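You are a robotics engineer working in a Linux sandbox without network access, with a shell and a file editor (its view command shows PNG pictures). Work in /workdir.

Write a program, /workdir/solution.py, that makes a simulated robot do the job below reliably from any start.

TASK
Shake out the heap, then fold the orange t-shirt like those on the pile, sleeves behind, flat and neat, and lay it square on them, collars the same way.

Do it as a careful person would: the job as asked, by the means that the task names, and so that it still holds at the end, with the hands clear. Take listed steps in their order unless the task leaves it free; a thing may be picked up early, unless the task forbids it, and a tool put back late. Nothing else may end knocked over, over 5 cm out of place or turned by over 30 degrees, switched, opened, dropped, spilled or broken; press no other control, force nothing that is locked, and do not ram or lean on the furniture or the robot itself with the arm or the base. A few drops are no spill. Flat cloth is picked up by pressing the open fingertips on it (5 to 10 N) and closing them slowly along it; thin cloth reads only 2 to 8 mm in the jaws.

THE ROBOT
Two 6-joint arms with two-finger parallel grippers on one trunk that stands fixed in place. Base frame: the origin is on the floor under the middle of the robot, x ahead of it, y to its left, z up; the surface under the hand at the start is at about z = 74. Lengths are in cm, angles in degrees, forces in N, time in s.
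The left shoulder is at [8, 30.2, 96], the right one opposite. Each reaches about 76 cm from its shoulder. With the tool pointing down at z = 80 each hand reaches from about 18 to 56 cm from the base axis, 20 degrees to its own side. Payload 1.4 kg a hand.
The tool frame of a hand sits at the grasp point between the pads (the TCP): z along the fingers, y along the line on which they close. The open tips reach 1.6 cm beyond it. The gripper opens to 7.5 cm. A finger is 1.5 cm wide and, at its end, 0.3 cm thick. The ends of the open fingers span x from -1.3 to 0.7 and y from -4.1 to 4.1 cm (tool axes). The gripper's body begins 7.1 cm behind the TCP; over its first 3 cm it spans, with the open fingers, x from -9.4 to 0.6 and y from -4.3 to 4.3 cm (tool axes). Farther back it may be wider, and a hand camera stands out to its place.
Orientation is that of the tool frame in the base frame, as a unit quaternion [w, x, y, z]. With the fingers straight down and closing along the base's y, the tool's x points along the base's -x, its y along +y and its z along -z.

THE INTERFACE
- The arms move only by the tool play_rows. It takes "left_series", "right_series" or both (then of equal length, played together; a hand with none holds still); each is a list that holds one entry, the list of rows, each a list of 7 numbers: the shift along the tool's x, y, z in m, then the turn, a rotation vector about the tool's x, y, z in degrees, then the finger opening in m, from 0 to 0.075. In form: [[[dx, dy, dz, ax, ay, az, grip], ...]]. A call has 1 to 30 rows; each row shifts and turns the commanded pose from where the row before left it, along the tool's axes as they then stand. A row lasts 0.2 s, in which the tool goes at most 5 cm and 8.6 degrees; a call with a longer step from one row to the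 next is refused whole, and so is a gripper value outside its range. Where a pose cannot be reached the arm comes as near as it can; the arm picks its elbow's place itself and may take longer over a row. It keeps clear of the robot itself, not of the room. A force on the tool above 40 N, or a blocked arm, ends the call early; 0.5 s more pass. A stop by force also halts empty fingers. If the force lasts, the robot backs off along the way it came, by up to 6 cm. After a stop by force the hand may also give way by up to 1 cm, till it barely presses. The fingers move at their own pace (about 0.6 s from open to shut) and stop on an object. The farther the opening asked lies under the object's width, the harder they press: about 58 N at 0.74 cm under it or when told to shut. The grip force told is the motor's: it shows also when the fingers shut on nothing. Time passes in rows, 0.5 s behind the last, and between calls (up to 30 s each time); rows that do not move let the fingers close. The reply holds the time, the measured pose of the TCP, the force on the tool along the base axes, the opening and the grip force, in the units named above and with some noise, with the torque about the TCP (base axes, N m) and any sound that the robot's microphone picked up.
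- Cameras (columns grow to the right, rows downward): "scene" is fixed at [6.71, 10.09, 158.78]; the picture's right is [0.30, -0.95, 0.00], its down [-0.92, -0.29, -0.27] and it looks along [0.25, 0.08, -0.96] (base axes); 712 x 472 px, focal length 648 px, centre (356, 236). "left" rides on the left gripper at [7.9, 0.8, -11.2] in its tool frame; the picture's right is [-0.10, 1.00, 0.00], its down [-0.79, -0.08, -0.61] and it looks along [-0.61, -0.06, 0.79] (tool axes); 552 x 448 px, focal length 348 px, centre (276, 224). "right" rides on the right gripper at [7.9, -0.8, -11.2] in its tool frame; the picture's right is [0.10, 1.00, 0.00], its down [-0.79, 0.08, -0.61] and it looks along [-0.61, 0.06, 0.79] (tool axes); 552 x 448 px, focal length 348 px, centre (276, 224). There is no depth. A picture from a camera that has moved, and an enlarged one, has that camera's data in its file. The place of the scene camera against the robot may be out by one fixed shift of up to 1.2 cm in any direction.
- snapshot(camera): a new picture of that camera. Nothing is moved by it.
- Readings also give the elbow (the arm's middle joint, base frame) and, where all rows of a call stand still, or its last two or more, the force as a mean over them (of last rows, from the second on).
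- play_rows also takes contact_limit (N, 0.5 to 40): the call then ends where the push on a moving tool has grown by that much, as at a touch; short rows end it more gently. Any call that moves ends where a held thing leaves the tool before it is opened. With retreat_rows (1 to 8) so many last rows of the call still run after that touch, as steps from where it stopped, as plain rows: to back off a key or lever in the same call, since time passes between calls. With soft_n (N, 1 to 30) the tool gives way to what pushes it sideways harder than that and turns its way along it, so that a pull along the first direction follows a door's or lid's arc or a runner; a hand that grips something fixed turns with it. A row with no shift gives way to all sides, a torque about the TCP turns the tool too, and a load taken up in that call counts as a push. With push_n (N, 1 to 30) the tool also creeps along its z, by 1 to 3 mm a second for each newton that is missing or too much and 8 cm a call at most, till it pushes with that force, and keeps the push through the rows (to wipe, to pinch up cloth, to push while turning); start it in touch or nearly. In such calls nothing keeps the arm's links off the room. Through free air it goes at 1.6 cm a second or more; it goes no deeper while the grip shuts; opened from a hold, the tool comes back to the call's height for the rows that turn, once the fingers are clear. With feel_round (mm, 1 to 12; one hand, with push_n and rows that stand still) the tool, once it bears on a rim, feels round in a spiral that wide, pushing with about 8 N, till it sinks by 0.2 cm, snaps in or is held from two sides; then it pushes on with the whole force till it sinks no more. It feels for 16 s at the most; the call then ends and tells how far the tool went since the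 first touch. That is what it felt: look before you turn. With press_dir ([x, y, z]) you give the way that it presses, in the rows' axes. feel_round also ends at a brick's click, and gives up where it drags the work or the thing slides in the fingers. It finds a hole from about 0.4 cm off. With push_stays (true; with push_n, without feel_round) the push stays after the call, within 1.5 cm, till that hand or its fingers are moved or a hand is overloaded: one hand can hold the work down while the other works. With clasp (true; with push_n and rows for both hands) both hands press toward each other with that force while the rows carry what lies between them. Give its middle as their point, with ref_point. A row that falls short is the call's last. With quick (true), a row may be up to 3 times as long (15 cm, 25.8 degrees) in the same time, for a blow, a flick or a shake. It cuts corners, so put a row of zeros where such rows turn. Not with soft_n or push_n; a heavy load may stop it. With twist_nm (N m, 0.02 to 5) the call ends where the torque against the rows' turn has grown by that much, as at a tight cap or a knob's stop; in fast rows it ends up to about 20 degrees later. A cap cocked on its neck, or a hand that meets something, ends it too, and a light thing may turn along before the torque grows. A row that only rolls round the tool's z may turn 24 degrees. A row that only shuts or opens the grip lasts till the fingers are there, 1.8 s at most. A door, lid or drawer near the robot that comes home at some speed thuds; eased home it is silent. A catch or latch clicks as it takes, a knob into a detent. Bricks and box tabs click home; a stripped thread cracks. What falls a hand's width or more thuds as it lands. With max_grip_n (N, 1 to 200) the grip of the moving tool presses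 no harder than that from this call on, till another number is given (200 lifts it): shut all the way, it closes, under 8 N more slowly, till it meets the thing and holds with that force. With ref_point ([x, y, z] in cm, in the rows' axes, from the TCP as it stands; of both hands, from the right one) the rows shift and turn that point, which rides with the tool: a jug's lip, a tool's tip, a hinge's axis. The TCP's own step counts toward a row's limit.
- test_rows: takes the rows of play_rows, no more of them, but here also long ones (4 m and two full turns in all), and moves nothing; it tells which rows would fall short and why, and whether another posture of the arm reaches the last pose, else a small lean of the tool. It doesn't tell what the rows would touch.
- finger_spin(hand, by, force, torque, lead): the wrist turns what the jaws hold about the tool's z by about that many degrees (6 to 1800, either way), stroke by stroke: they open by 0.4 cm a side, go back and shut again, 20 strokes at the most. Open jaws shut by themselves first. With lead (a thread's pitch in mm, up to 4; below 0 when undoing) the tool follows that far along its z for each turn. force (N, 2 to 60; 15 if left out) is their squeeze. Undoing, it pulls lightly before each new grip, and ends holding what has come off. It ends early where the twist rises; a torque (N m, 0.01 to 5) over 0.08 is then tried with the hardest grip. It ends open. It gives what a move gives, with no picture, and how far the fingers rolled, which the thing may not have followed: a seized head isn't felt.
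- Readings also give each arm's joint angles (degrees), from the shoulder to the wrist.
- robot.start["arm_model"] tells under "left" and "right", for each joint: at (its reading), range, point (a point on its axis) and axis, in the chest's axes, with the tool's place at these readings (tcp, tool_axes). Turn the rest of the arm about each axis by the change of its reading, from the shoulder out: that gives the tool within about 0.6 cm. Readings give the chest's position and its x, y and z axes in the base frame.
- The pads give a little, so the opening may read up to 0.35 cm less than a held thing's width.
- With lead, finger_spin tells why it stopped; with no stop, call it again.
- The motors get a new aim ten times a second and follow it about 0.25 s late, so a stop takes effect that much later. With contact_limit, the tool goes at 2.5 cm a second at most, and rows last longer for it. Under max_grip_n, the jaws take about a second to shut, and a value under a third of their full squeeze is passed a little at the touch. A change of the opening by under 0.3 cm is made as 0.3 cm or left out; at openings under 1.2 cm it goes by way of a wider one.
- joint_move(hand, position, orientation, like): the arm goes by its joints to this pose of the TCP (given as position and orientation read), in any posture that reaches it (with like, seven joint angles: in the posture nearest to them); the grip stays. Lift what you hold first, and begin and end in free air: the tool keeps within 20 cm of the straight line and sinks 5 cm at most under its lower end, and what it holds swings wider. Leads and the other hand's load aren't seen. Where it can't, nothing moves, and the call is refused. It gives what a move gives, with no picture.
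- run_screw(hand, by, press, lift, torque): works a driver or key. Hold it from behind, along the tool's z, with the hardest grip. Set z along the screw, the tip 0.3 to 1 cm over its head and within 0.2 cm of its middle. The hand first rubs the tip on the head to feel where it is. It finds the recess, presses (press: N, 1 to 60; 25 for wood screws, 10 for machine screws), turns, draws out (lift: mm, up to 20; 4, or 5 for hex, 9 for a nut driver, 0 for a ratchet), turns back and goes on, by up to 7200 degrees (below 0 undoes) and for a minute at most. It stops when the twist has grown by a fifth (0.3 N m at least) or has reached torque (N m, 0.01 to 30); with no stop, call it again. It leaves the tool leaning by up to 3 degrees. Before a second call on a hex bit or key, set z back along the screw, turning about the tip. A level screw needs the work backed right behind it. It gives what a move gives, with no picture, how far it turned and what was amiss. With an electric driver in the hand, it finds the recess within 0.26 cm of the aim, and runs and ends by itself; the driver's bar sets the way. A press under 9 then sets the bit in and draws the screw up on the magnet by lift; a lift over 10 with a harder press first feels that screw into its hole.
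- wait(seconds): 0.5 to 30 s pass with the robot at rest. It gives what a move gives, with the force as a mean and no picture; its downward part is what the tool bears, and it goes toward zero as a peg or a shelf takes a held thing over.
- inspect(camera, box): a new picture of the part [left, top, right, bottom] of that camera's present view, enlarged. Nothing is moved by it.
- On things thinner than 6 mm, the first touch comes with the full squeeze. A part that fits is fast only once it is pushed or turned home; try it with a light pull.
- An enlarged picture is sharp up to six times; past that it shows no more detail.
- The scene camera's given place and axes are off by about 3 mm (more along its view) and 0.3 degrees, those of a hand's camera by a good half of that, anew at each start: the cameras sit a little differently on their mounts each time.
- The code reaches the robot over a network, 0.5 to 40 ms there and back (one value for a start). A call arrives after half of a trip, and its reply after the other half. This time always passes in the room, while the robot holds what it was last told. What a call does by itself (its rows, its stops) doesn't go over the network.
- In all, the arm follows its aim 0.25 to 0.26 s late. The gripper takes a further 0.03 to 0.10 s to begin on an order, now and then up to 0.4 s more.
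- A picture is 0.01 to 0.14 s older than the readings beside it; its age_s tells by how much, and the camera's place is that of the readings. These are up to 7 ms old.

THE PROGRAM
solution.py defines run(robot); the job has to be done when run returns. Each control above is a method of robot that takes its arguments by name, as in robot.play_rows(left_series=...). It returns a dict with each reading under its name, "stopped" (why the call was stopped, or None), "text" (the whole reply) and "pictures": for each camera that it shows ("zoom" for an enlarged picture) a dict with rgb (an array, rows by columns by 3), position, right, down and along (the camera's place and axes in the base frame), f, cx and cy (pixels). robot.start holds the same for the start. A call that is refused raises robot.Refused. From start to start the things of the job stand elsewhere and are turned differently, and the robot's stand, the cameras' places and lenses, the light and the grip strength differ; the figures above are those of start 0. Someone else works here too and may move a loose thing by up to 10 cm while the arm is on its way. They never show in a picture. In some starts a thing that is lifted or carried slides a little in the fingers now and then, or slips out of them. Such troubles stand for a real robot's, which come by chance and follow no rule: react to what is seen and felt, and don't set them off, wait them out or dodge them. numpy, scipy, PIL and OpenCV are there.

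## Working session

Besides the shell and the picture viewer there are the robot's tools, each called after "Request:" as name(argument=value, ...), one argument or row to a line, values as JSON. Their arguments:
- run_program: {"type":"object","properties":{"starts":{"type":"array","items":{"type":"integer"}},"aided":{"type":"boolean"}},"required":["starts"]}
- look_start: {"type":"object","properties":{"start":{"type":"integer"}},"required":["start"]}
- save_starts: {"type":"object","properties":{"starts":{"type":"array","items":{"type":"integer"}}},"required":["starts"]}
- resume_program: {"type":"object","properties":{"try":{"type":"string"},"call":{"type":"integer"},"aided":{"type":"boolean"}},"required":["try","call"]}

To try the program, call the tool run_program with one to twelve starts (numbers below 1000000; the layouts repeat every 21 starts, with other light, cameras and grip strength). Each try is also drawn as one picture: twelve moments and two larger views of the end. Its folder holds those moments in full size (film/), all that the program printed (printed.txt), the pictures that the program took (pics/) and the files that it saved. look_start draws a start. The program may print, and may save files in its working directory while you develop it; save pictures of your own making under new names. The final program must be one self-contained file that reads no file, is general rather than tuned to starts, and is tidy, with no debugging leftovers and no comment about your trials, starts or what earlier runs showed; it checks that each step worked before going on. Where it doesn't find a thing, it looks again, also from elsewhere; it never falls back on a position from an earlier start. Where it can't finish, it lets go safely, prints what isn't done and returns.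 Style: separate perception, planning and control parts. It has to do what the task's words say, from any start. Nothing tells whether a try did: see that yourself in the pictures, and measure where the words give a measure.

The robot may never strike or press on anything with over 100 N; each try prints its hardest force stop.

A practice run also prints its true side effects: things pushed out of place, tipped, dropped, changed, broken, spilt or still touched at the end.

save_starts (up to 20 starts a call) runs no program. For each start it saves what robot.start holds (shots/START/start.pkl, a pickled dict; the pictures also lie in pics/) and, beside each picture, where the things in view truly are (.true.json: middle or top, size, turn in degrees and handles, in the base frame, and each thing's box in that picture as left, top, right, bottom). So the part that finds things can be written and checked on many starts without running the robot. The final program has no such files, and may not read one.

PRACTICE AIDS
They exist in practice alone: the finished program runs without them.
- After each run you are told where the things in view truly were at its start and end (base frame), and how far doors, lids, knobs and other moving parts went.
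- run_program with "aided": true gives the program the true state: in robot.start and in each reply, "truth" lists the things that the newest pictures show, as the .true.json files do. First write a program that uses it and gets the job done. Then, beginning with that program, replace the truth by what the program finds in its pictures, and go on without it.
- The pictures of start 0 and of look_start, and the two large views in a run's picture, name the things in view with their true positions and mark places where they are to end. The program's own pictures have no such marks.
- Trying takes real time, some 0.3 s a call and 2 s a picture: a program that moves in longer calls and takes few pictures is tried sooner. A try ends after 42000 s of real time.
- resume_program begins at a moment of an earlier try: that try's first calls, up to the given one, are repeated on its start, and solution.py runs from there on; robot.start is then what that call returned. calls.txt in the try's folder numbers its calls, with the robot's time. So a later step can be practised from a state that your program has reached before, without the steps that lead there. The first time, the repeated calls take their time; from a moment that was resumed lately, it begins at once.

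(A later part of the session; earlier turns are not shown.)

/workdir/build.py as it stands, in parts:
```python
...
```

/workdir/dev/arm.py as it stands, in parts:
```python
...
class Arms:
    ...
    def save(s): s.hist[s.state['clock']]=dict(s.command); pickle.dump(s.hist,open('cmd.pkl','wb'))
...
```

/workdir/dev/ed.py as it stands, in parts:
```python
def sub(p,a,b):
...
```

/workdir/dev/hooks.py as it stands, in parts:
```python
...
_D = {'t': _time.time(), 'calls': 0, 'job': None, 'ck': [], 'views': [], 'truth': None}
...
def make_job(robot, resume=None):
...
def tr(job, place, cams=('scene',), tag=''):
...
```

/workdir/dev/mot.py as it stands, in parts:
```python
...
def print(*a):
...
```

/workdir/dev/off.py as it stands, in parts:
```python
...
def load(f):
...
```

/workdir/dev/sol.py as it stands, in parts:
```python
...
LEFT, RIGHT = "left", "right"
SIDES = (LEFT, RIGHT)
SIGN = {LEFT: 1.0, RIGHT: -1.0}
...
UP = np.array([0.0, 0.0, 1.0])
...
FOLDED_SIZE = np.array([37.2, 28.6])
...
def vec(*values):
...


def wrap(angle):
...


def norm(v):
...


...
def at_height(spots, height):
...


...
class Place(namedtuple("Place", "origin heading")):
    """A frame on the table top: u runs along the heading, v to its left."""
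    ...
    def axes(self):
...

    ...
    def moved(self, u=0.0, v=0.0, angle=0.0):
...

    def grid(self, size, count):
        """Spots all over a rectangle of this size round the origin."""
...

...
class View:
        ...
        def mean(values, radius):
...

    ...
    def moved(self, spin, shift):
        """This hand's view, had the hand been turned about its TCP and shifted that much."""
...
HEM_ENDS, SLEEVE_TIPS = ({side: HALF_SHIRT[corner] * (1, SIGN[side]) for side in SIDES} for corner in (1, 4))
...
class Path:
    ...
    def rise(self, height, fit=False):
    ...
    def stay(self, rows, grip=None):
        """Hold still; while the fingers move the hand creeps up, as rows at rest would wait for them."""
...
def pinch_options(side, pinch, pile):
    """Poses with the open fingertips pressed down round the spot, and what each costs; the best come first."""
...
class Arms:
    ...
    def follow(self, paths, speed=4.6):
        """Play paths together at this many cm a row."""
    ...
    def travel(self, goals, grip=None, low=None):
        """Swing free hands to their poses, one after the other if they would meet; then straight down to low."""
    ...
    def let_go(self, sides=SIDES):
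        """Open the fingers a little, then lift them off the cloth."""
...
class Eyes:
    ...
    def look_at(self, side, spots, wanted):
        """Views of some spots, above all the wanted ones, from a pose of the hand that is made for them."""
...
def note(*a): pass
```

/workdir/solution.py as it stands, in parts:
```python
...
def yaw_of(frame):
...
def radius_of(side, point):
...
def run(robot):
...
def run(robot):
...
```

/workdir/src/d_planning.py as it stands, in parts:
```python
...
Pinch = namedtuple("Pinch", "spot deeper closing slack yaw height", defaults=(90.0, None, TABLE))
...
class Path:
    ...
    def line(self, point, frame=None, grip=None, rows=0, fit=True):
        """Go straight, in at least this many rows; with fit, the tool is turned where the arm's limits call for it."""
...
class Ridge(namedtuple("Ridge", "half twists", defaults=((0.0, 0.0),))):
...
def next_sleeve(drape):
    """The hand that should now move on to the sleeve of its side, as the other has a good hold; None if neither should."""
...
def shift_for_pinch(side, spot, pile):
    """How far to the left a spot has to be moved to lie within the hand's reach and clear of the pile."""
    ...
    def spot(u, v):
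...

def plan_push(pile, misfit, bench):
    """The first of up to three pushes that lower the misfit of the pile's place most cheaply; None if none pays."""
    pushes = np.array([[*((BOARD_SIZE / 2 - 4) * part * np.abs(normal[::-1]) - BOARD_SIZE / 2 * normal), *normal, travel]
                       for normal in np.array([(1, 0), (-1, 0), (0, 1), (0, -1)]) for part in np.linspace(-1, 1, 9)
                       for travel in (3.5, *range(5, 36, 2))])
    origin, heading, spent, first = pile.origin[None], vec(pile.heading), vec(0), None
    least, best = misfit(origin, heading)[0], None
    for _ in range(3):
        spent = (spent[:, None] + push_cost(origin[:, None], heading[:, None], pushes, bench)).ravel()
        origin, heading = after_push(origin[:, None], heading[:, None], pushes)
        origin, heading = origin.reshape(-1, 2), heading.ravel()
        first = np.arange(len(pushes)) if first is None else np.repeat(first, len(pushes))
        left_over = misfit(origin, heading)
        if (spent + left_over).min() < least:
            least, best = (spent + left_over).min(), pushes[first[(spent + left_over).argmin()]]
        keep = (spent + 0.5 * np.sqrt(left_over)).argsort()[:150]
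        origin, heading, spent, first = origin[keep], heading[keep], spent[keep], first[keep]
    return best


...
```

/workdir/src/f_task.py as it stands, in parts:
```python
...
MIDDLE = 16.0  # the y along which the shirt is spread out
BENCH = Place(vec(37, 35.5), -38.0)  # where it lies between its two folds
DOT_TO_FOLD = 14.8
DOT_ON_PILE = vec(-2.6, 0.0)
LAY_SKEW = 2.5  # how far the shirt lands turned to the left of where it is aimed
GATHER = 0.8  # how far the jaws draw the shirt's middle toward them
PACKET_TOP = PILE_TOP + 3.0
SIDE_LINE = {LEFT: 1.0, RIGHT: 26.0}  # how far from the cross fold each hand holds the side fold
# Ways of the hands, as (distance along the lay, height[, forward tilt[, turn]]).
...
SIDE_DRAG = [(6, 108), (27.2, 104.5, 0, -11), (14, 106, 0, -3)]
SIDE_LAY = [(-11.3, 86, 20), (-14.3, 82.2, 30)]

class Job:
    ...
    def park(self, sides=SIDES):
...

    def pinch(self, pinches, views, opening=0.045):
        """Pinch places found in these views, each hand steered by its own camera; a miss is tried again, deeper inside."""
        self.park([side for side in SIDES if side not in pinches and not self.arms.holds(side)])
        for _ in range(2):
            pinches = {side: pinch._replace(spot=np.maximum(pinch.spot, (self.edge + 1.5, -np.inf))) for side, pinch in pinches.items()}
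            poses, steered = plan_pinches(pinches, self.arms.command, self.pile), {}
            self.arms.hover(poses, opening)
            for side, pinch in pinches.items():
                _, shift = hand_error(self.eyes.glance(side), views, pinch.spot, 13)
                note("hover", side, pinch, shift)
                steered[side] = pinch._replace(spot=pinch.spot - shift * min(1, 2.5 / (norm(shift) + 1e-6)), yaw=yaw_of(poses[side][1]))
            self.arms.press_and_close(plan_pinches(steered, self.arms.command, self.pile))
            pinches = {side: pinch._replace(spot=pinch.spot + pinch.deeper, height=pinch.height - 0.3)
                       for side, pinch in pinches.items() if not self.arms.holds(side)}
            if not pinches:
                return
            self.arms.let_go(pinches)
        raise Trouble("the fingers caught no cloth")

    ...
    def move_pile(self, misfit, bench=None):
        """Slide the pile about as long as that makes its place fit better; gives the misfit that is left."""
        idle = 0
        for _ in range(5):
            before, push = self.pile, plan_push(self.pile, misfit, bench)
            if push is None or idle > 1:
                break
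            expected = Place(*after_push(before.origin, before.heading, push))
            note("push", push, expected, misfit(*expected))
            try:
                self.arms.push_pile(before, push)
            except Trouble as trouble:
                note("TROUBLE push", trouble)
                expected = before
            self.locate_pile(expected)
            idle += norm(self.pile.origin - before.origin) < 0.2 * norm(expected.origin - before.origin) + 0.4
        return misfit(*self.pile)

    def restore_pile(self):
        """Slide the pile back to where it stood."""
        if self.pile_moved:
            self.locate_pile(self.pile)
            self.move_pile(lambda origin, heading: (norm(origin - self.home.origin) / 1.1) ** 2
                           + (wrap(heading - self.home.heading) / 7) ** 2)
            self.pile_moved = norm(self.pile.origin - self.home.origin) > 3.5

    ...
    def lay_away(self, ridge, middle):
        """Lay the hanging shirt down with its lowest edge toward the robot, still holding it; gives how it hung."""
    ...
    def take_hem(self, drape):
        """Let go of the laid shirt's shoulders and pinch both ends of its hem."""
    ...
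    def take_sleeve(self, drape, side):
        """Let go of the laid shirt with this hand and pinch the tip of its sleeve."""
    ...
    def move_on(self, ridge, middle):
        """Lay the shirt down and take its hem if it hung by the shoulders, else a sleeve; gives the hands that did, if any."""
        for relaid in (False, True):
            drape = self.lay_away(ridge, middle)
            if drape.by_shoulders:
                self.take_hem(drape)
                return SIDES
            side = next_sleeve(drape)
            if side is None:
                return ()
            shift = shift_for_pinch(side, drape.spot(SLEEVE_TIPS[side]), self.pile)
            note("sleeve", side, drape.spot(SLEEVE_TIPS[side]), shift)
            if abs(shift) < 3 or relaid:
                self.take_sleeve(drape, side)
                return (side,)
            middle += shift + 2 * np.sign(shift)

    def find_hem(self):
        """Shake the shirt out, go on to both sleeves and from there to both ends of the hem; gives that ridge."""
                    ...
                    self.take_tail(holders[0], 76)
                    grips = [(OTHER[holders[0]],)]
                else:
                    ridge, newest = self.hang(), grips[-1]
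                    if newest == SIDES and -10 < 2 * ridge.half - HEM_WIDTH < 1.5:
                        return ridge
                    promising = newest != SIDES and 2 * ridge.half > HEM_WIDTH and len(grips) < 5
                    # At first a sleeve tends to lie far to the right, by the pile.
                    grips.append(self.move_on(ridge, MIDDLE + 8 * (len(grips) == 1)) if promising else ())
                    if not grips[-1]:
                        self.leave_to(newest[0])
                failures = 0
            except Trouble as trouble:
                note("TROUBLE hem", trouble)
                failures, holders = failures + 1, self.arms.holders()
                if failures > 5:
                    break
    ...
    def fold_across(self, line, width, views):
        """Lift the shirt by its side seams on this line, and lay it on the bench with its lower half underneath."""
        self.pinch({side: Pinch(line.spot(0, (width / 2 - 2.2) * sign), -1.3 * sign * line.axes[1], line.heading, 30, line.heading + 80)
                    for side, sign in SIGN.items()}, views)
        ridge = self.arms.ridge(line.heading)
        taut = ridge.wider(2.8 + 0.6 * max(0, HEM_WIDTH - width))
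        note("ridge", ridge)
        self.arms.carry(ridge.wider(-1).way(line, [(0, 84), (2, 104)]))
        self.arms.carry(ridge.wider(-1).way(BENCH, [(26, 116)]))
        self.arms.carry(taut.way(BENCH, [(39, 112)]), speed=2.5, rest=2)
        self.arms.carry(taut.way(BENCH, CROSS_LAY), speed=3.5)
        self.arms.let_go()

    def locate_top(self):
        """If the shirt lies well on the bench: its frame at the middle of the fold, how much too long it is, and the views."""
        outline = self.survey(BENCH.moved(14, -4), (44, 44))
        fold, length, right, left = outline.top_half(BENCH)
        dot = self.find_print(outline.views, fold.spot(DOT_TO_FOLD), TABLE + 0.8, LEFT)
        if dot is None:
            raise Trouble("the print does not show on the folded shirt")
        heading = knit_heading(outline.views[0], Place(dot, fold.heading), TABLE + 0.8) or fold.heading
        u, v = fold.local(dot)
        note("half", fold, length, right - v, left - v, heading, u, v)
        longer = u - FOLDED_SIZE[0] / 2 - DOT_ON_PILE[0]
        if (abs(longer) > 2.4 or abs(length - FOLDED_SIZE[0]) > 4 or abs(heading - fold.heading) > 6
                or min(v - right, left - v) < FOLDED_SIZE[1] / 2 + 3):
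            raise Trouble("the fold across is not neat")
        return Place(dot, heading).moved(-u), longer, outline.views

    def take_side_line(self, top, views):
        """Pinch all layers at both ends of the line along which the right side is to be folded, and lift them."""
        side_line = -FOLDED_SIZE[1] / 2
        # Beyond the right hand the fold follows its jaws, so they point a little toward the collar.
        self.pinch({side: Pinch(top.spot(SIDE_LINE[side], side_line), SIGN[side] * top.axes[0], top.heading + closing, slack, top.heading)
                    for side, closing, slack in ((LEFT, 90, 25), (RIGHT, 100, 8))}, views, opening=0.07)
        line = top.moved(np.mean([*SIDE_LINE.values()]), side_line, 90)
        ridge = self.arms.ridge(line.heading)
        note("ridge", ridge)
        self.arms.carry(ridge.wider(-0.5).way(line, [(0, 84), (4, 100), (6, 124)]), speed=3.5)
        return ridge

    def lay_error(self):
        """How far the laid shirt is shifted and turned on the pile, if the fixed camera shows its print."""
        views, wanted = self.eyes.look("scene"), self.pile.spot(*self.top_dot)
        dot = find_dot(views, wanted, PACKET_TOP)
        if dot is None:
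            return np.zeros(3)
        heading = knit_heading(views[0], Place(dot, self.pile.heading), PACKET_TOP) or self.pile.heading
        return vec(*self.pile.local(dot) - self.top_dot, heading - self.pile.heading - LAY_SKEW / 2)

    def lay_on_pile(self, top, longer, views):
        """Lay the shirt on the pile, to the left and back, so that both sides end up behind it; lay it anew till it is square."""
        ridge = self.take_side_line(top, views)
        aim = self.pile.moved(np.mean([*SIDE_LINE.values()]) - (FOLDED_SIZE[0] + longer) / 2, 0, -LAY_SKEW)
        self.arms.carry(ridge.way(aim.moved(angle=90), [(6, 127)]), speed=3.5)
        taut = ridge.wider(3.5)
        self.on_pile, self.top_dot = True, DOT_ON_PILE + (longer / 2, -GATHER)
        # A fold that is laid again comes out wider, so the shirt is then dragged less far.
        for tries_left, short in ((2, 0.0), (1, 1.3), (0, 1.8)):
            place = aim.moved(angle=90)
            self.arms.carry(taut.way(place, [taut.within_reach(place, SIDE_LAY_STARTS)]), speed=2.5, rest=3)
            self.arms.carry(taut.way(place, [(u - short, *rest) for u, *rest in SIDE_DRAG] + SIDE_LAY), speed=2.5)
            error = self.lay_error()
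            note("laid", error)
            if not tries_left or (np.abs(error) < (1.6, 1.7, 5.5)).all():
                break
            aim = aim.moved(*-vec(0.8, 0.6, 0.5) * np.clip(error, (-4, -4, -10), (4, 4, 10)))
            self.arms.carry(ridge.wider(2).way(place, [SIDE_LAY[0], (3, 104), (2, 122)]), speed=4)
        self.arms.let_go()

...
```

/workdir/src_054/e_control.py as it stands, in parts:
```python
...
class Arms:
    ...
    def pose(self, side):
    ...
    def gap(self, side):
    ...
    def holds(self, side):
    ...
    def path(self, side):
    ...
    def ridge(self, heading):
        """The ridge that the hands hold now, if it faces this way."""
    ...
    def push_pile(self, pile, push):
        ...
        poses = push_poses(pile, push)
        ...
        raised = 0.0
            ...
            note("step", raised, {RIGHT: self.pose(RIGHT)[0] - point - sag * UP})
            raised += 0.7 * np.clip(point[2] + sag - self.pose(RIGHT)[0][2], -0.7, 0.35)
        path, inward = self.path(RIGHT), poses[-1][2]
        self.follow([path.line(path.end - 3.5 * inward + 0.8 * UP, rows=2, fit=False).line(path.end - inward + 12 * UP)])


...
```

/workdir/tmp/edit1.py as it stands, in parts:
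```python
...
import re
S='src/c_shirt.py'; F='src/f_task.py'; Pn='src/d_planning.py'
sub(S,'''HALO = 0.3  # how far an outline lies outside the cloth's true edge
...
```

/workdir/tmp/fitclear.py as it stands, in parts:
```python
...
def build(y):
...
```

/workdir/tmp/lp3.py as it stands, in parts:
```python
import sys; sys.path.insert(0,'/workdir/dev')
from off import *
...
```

View /workdir/tmp/m.png

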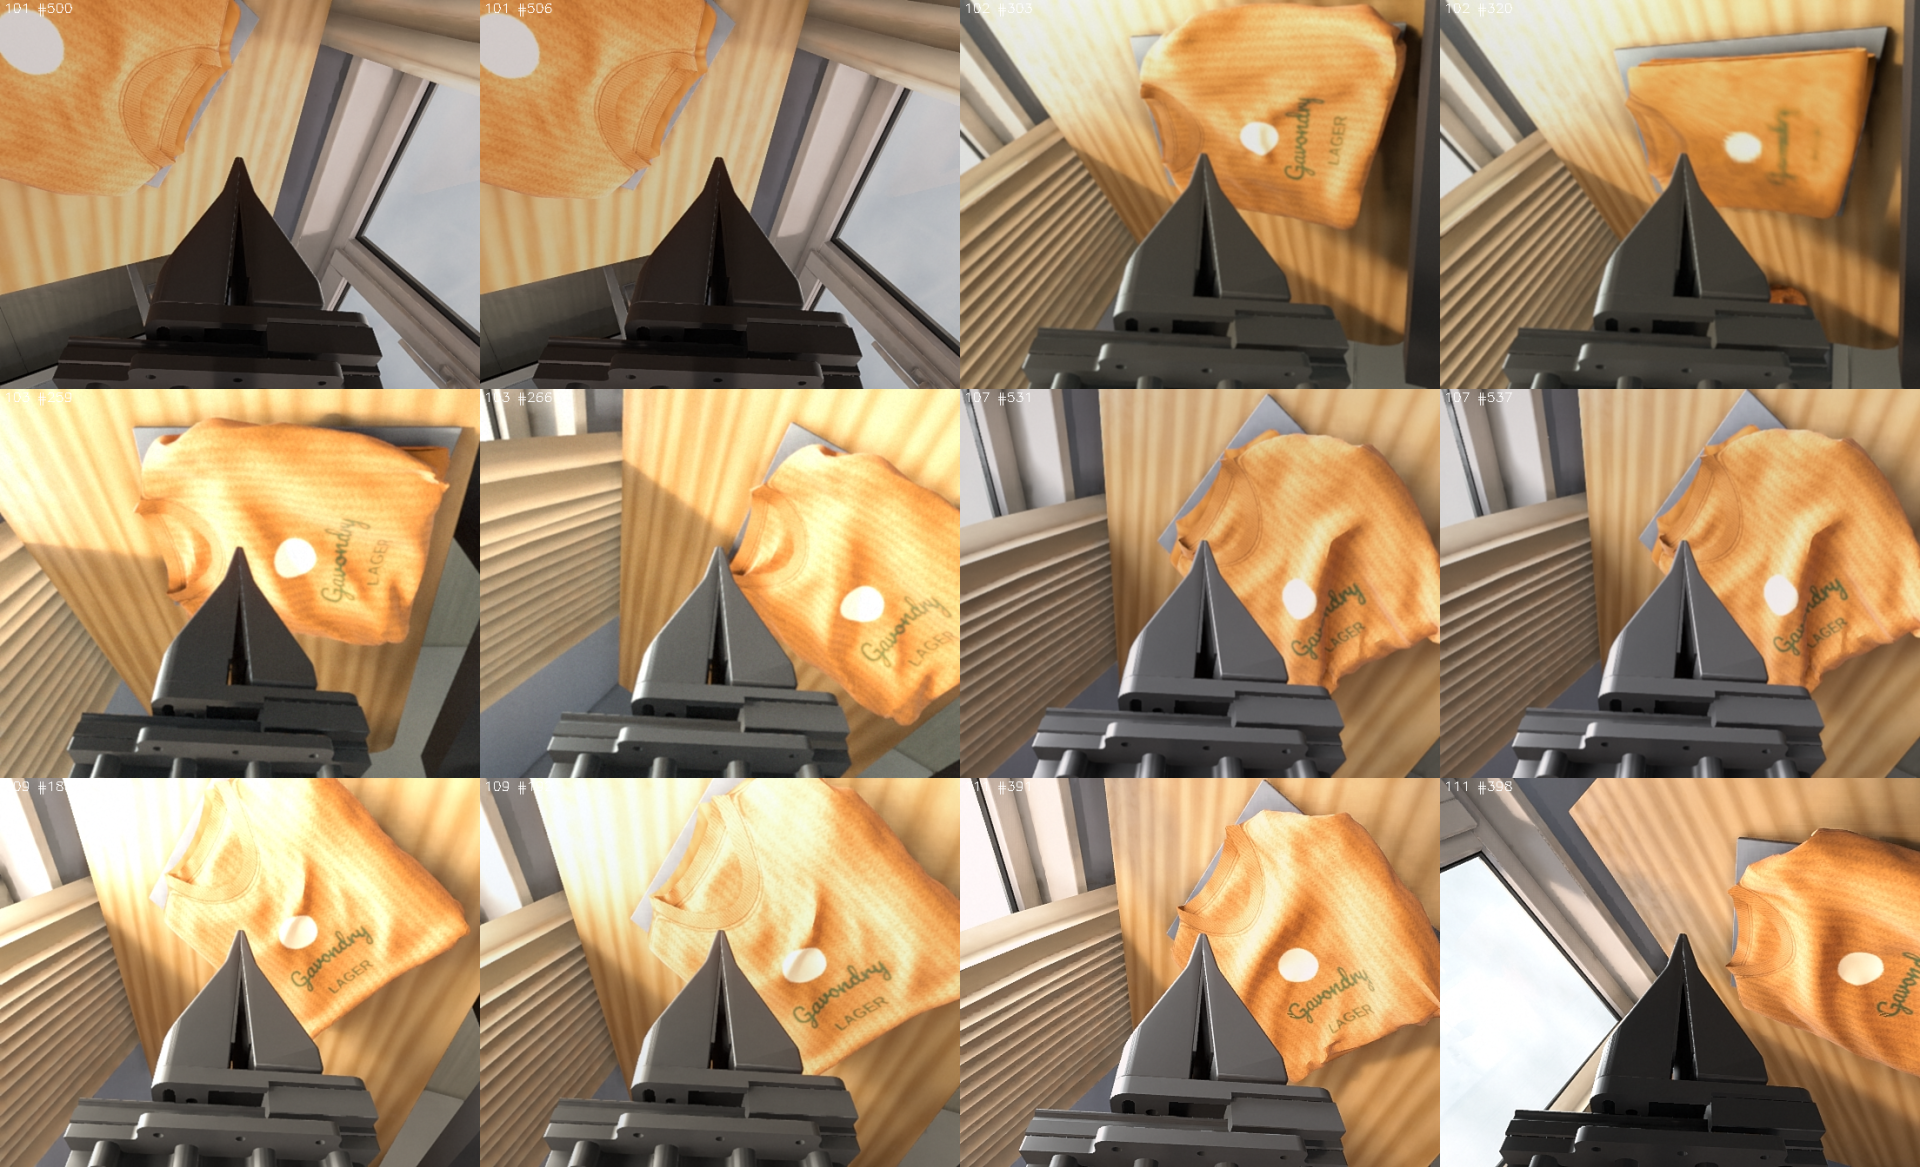

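```bash
cd /workdir; cat > tmp/ed60.py <<'E'
import sys; sys.path.insert(0,'/workdir/dev')
from ed import sub
F='f_task.py'
sub(F,'''DOT_TO_FOLD = 14.8
DOT_ON_PILE = vec(-2.6, 0.0)
LAY_SKEW = 2.5  # how far the shirt lands turned to the left of where it is aimed
GATHER = 0.8  # how far the jaws draw the shirt's middle toward them
''','''DOT_TO_FOLD = 15.6
DOT_TO_COLLAR = 20.8
DOT_ON_PILE = vec(-2.9, 0.0)
LAY_DRIFT = vec(-1.1, -0.7, 2.5)  # how far the shirt lands shifted and turned from where it is aimed
''')
sub(F,"SIDE_LINE = {LEFT: 1.0, RIGHT: 26.0}","SIDE_LINE = {LEFT: 2.2, RIGHT: 26.0}")
sub(F,"SIDE_LAY = [(-11.3, 86, 20), (-14.3, 82.2, 30)]","SIDE_LAY = [(-10.1, 86, 20), (-13.1, 82.2, 30)]")
sub(F,'''    def pinch(self, pinches, views, opening=0.045):
        """Pinch places found in these views, each hand steered by its own camera; a miss is tried again, deeper inside."""
        self.park([side for side in SIDES if side not in pinches and not self.arms.holds(side)])
        for _ in range(2):
''','''    def pinch(self, pinches, views, opening=0.045, thickness=0.0):
        """Pinch places found in these views, each hand steered by its own camera; too thin a grip is tried again, deeper inside."""
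        self.park([side for side in SIDES if side not in pinches and not self.arms.holds(side)])
        for least in (thickness, 0.0):
''')
sub(F,"for side, pinch in pinches.items() if not self.arms.holds(side)}\n            if not pinches:","for side, pinch in pinches.items() if not self.arms.holds(side) or self.arms.gap(side) < least}\n            if not pinches:")
sub(F,"views, opening=0.07)","views, opening=0.07, thickness=0.5)")
sub(F,'''            drape = self.lay_away(ridge, middle)
            if drape.by_shoulders:
                self.take_hem(drape)
                return SIDES
            side = next_sleeve(drape)
            if side is None:
                return ()
            shift = shift_for_pinch(side, drape.spot(SLEEVE_TIPS[side]), self.pile)
            note("sleeve", side, drape.spot(SLEEVE_TIPS[side]), shift)
            if abs(shift) < 3 or relaid:
                self.take_sleeve(drape, side)
                return (side,)
            middle += shift + 2 * np.sign(shift)
''','''            drape = self.lay_away(ridge, middle)
            side, corners = (RIGHT, HEM_ENDS) if drape.by_shoulders else (next_sleeve(drape), SLEEVE_TIPS)
            if side is None:
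                return ()
            shift = shift_for_pinch(side, drape.spot(corners[side]), self.pile)
            note("sleeve", side, drape.spot(corners[side]), shift)
            if abs(shift) < 3 or relaid:
                break
            middle = min(middle + shift + 2 * np.sign(shift), FARTHEST_LEFT - ridge.half)
        if drape.by_shoulders:
            self.take_hem(drape)
            return SIDES
        self.take_sleeve(drape, side)
        return (side,)
''')
sub(F,"BENCH = Place(","FARTHEST_LEFT = 64.0  # for the left hand, when it lays the shirt away from the robot\nBENCH = Place(")
sub(F,"MIDDLE + 8 * (len(grips) == 1))","MIDDLE + (8 if len(grips) == 1 else 3))")
sub(F,'''        self.pinch({side: Pinch(line.spot(0, (width / 2 - 2.2) * sign), -1.3 * sign * line.axes[1], line.heading, 30, line.heading + 80)
                    for side, sign in SIGN.items()}, views)''','''        self.pinch({side: Pinch(line.spot(*sign * vec(-0.55, width / 2 - 2.2)), -1.3 * sign * line.axes[1], line.heading, 30,
                                line.heading + 80) for side, sign in SIGN.items()}, views)''')
sub(F,"longer = u - FOLDED_SIZE[0] / 2 - DOT_ON_PILE[0]","longer = u + DOT_TO_COLLAR - FOLDED_SIZE[0]")
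sub(F,"heading - self.pile.heading - LAY_SKEW / 2)","heading - self.pile.heading - LAY_DRIFT[2] / 2)")
sub(F,'''        aim = self.pile.moved(np.mean([*SIDE_LINE.values()]) - (FOLDED_SIZE[0] + longer) / 2, 0, -LAY_SKEW)
''','''        half = (FOLDED_SIZE[0] + longer) / 2
        aim = self.pile.moved(*vec(np.mean([*SIDE_LINE.values()]) - half, 0, 0) - LAY_DRIFT)
''')
sub(F,"True, DOT_ON_PILE + (longer / 2, -GATHER)","True, vec(half - DOT_TO_COLLAR, 0)")
sub(F,'''(norm(origin - self.home.origin) / 1.1) ** 2
                           + (wrap(heading - self.home.heading) / 7) ** 2)''','''(norm(origin - self.home.origin) / 1.3) ** 2
                           + (wrap(heading - self.home.heading) / 8.5) ** 2)''')
sub(F,'''        idle = 0
        for _ in range(5):
            before, push = self.pile, plan_push(self.pile, misfit, bench)
            if push is None or idle > 1:''','''        idle, stuck = 0, []
        for _ in range(5):
            before, push = self.pile, plan_push(self.pile, misfit, bench, stuck)
            if push is None or idle > 1:''')
sub(F,'''                expected = before
''','''                expected = before
                stuck.append(push)
''')
P='d_planning.py'
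sub(P,'''def plan_push(pile, misfit, bench):
    """The first of up to three pushes that lower the misfit of the pile's place most cheaply; None if none pays."""''','''def plan_push(pile, misfit, bench, stuck):
    """The first of up to three pushes, unlike those that got stuck, that lower the misfit most cheaply; None if none pays."""''')
sub(P,'''                       for travel in (3.5, *range(5, 36, 2))])
''','''                       for travel in (3.5, *range(5, 36, 2))])
    for push in stuck:
        pushes = pushes[norm(pushes[:, :2] - push[:2]) > 5]
''')
sub('e_control.py','''            raised += 0.7 * np.clip(point[2] + sag - self.pose(RIGHT)[0][2], -0.7, 0.35)
''','''            scraping = self.state["right_wrist_force"][2] > 7
            raised += 0.8 if scraping else 0.7 * np.clip(point[2] + sag - self.pose(RIGHT)[0][2], -0.7, 0.35)
''')
E
cat dev/ed.py; python3 tmp/ed60.py; grep -n "push_pile\|step " runs/054_start111/log.txt | cut -c1-200 | tail -42
```

```text
def sub(p,a,b):
    p=p if '/' in p else '/workdir/src/'+p
    s=open(p).read(); assert s.count(a)==1,(p,a,s.count(a)); open(p,'w').write(s.replace(a,b))
470:#354 [push_pile<move_pile<fold] 1s t=573.2 | r [ 33.2 -51.8  75.7] e[-0.5 -1.1 -0.1] 1d F[ 2 -9  2] g0.0
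471:   step 0.0 r [-0.5 -1.1 -0.1] 
472:#355 [push_pile<move_pile<fold] 1s t=574.1 | r [ 33.6 -48.8  75.6] e[-0.5 -0.5 -0.3] 1d F[ 2 -6 -1] g0.0
473:   step 0.1 r [-0.5 -0.5 -0.2] 
474:#356 [push_pile<move_pile<fold] 2s t=575.2 | r [ 33.1 -44.1  75.5] e[-0.7 -0.9 -0.5] 2d F[ 2 -5 -2] g0.0
475:   step 0.2 r [-0.7 -0.9 -0.3] 
476:#357 [push_pile<move_pile<fold] 2s t=576.4 | r [ 32.6 -39.9  75.6] e[-0.9 -0.7 -0.6] 3d F[ 2 -5 -3] g0.0
477:   step 0.4 r [-0.9 -0.7 -0.2] 
478:#358 [push_pile<move_pile<fold] 2s t=577.5 | r [ 32.4 -35.9  75.7] e[-1.  -0.9 -0.6] 3d F[ 1 -5 -3] g0.0
479:   step 0.5 r [-1.  -0.9 -0.1] 
480:#359 [push_pile<move_pile<fold] 2s t=578.7 | r [ 32.3 -31.6  75.8] e[-1.2 -0.7 -0.5] 3d F[ 1 -4 -3] g0.0
481:   step 0.6 r [-1.2 -0.7  0. ] 
482:#360 [push_pile<move_pile<fold] 2s t=580.2 | r [ 31.7 -35.1  88.7] e[ 0.4 -0.4 -0.5] 2d F[ 1  1 -2] g0.0
546:#400 [travel<_feel_table<push_pile] 4s t=642.0 | r [49.8  0.4 79.8] e[-0.8 -0.2  0.3] 2d F[-2 -3  0] g0.0
547:#401 [_feel_table<push_pile<move_pile] 1s t=644.0 | r [49.6  0.5 75.7] e[0.  0.5 2.2] 2d F[0 0 5] g0.0
549:#402 [push_pile<move_pile<restore_pile] 1s t=644.9 | r [49.6  0.3 75.8] e[-0.2  1.  -0.1] 2d F[ 5  8 -1] g0.0
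550:   step 0.0 r [-0.2  1.  -0.1] 
551:#403 [push_pile<move_pile<restore_pile] 1s t=645.9 | r [48.2 -1.7 75.8] e[-0.3  1.1 -0.2] 2d F[4 8 0] g0.0
552:   step 0.1 r [-0.3  1.1 -0.1] 
553:#404 [push_pile<move_pile<restore_pile] 9s t=647.0 | r [45.7 -4.6 75.8] e[ 0.6  1.6 -0.4] 4d F[ 5  6 -2] g0.0
554:   step 0.1 r [ 0.6  1.6 -0.2] 
555:#405 [push_pile<move_pile<restore_pile] 15s t=648.1 | r [42.2 -8.1 75.8] e[-0.2  0.9 -0.5] 1d F[ 3  6 -3] g0.0
556:   step 0.3 r [-0.2  0.9 -0.3] 
557:#406 [push_pile<move_pile<restore_pile] 2s t=649.3 | r [ 39.3 -11.8  76. ] e[-0.6  0.4 -0.5] 1d F[ 2  4 -3] g0.0
558:   step 0.5 r [-0.6  0.4 -0.1] 
559:#407 [push_pile<move_pile<restore_pile] 3s t=650.4 | r [ 37.8 -14.3  76.5] e[ 0.1  1.1 -0.1] 2d F[ 2  6 -2] g0.0
560:   step 0.5 r [0.1 1.1 0.4] 
561:#408 [push_pile<move_pile<restore_pile] 14s t=652.0 | r [ 38.5 -10.7  88.6] e[-0.   0.3 -0.8] 1d F[ 1 -1 -1] g0.0
573:#415 [travel<_feel_table<push_pile] 4s t=659.9 | r [ 27.  -18.   79.8] e[-1.  -0.7  0.3] 3d F[0 1 2] g0.0
574:#416 [_feel_table<push_pile<move_pile] 1s t=661.8 | r [ 27.  -18.   75.5] e[-0.2 -0.1  0.6] 1d F[-3  0  8] g0.0
576:#417 [push_pile<move_pile<restore_pile] 1s t=662.8 | r [ 27.2 -18.1  75.5] e[-2.2 -0.6 -0.1] 4d F[-12   3  12] g0.0
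577:   step 0.0 r [-2.2 -0.6 -0.1] 
578:#418 [push_pile<move_pile<restore_pile] 1s t=663.7 | r [ 27.5 -18.3  75.5] e[-4.4 -0.2 -0.2] 8d F[-24   7  26] g0.0
579:   step 0.1 r [-4.4 -0.2 -0.1] 
580:#419 [push_pile<move_pile<restore_pile] 1s t=664.7 | r [ 27.7 -18.2  75.7] e[-8.9 -0.9 -0.1] 12d F[1 2 4] g0.0
598:#427 [travel<_feel_table<push_pile] 3s t=674.1 | r [ 27.3 -18.   79.6] e[-0.7 -0.8  0.1] 3d F[0 0 2] g0.0
600:#428 [_feel_table<push_pile<move_pile] 1s t=676.0 | r [ 27.3 -17.9  75.5] e[ 0.1 -0.   0.7] 0d F[-2  0  9] g0.0
603:#429 [push_pile<move_pile<restore_pile] 1s t=676.9 | r [ 27.5 -18.   75.5] e[-1.9 -0.5 -0.1] 4d F[-13   3   9] g0.0
605:   step 0.0 r [-1.9 -0.5 -0.1] 
606:#430 [push_pile<move_pile<restore_pile] 1s t=677.9 | r [ 27.8 -18.2  75.5] e[-4.1 -0.2 -0.2] 8d F[-24   8  28] g0.0
608:   step 0.1 r [-4.1 -0.2 -0.1] 
609:#431 [push_pile<move_pile<restore_pile] 1s t=678.9 | r [ 27.8 -18.1  75.6] e[-8.9 -0.8 -0.1] 11d F[-1  3  4] g0.0
```

```bash
cd /workdir; cat > dev/t_pat.py <<'E'
def go(robot):
    job = make_job(robot, resume='054_start109'); A = job.arms
    tr(job, None, tag='start')
    P = [x for x in _D['last']['truth'] if x['name'].startswith('folded') and x['centre'][2] > 77][0]
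    pile = Place(vec(*P['centre'][:2]), P['yaw'] + 90)
    def show(tag):
        spots = pile.grid(FOLDED_SIZE + 6, 7)
        job.eyes.look_at(RIGHT, spots, np.ones(len(spots), bool)); tr(job, pile, cams=('right',), tag=tag)
    def pat(u, v, closing, opening, z):
        pts, frs, _ = pinch_options(RIGHT, Pinch(pile.spot(u, v), 0, pile.heading + closing, 15, None, z), Place(vec(0, -200), 0.))
        p, f = pts[0], frs[0]
        A.travel({RIGHT: (p + 10 * UP, f)}, opening)
        A.follow([A.path(RIGHT).line(p + 5 * UP, f, rows=2, fit=False).line(p, f, rows=4, fit=False).stay(1)])
        A.follow([A.path(RIGHT).line(p + 8 * UP, f, rows=3, fit=False)])
        tr(job, pile, cams=('right',), tag=f'pat {u} {v} {closing}')
    show('before')
    pat(-15.5, -14, 0, 0.04, 79.3)
    pat(7, -14, 0, 0.04, 79.3)
    show('after corners')
    pat(-4, -14, 0, 0.07, 79.3)
    pat(-16, -9, 90, 0.06, 79.3)
    pat(-16, 9, 90, 0.06, 79.3)
    pat(-8, 11, 0, 0.07, 79.3)
    pat(5, 11, 0, 0.07, 79.3)
    show('after all')
    # a light stroke toward the collar
    pts, frs, _ = pinch_options(RIGHT, Pinch(pile.spot(-9, -2), 0, pile.heading + 90, 15, None, 80.3), Place(vec(0, -200), 0.))
    p, f = pts[0], frs[0]
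    A.travel({RIGHT: (p + 8 * UP, f)}, 0.075)
    A.follow([A.path(RIGHT).line(p, f, rows=4, fit=False).stay(1)])
    for k in range(1, 4):
        A.follow([A.path(RIGHT).line(p + at_height(6 * k * pile.axes[0], 0), f, rows=4)])
    A.follow([A.path(RIGHT).rise(90)])
    show('after stroke')
E
python3 build.py dev dev/t_pat.py; sed -n 180,188p runs/054_start109/calls.txt | cut -c1-150
```

```text
180 301.8 s snapshot
181 303.2 s play_rows
182 306.5 s play_rows
183 306.6 s snapshot
184 306.6 s snapshot
185 309.2 s play_rows
186 309.3 s snapshot
187 309.3 s inspect
188 310.9 s play_rows
```

Request:
resume_program(
  try="054_start109",
  call=182,
  aided=true,
)

```text
start 109: the program ran to its end; ended at 307 s after 2 calls; force stops 0; side effects: shirt board was pushed out of place; picture: runs/055_start109/film.png
truly, at the start (base frame, cm): orange t-shirt middle [32.4, 16.3, 78.6], its own corners (two of the hem, then the upper outer ends) [[42.2, 12.1, 74.2], [39.0, 14.0, 74.1], [42.0, 20.3, 77.0], [41.9, 18.9, 74.4]], the middle of its top edge [26.6, 18.4, 81.9], 12% lying open
truly, at the end (base frame, cm): orange t-shirt middle [48.2, -27.1, 79.8], its own corners (two of the hem, then the upper outer ends) [[60.2, -32.1, 79.1], [51.5, -40.7, 79.1], [52.0, -30.2, 79.1], [59.0, -23.8, 79.0]], the middle of its top edge [63.2, -37.4, 79.1], 31% lying open
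truly, parts that move: left curtain slides from 0 (shut) to 806 (open) mm: 644.6 at the start, 644.6 to 644.6 on the way, 644.6 at the end
```

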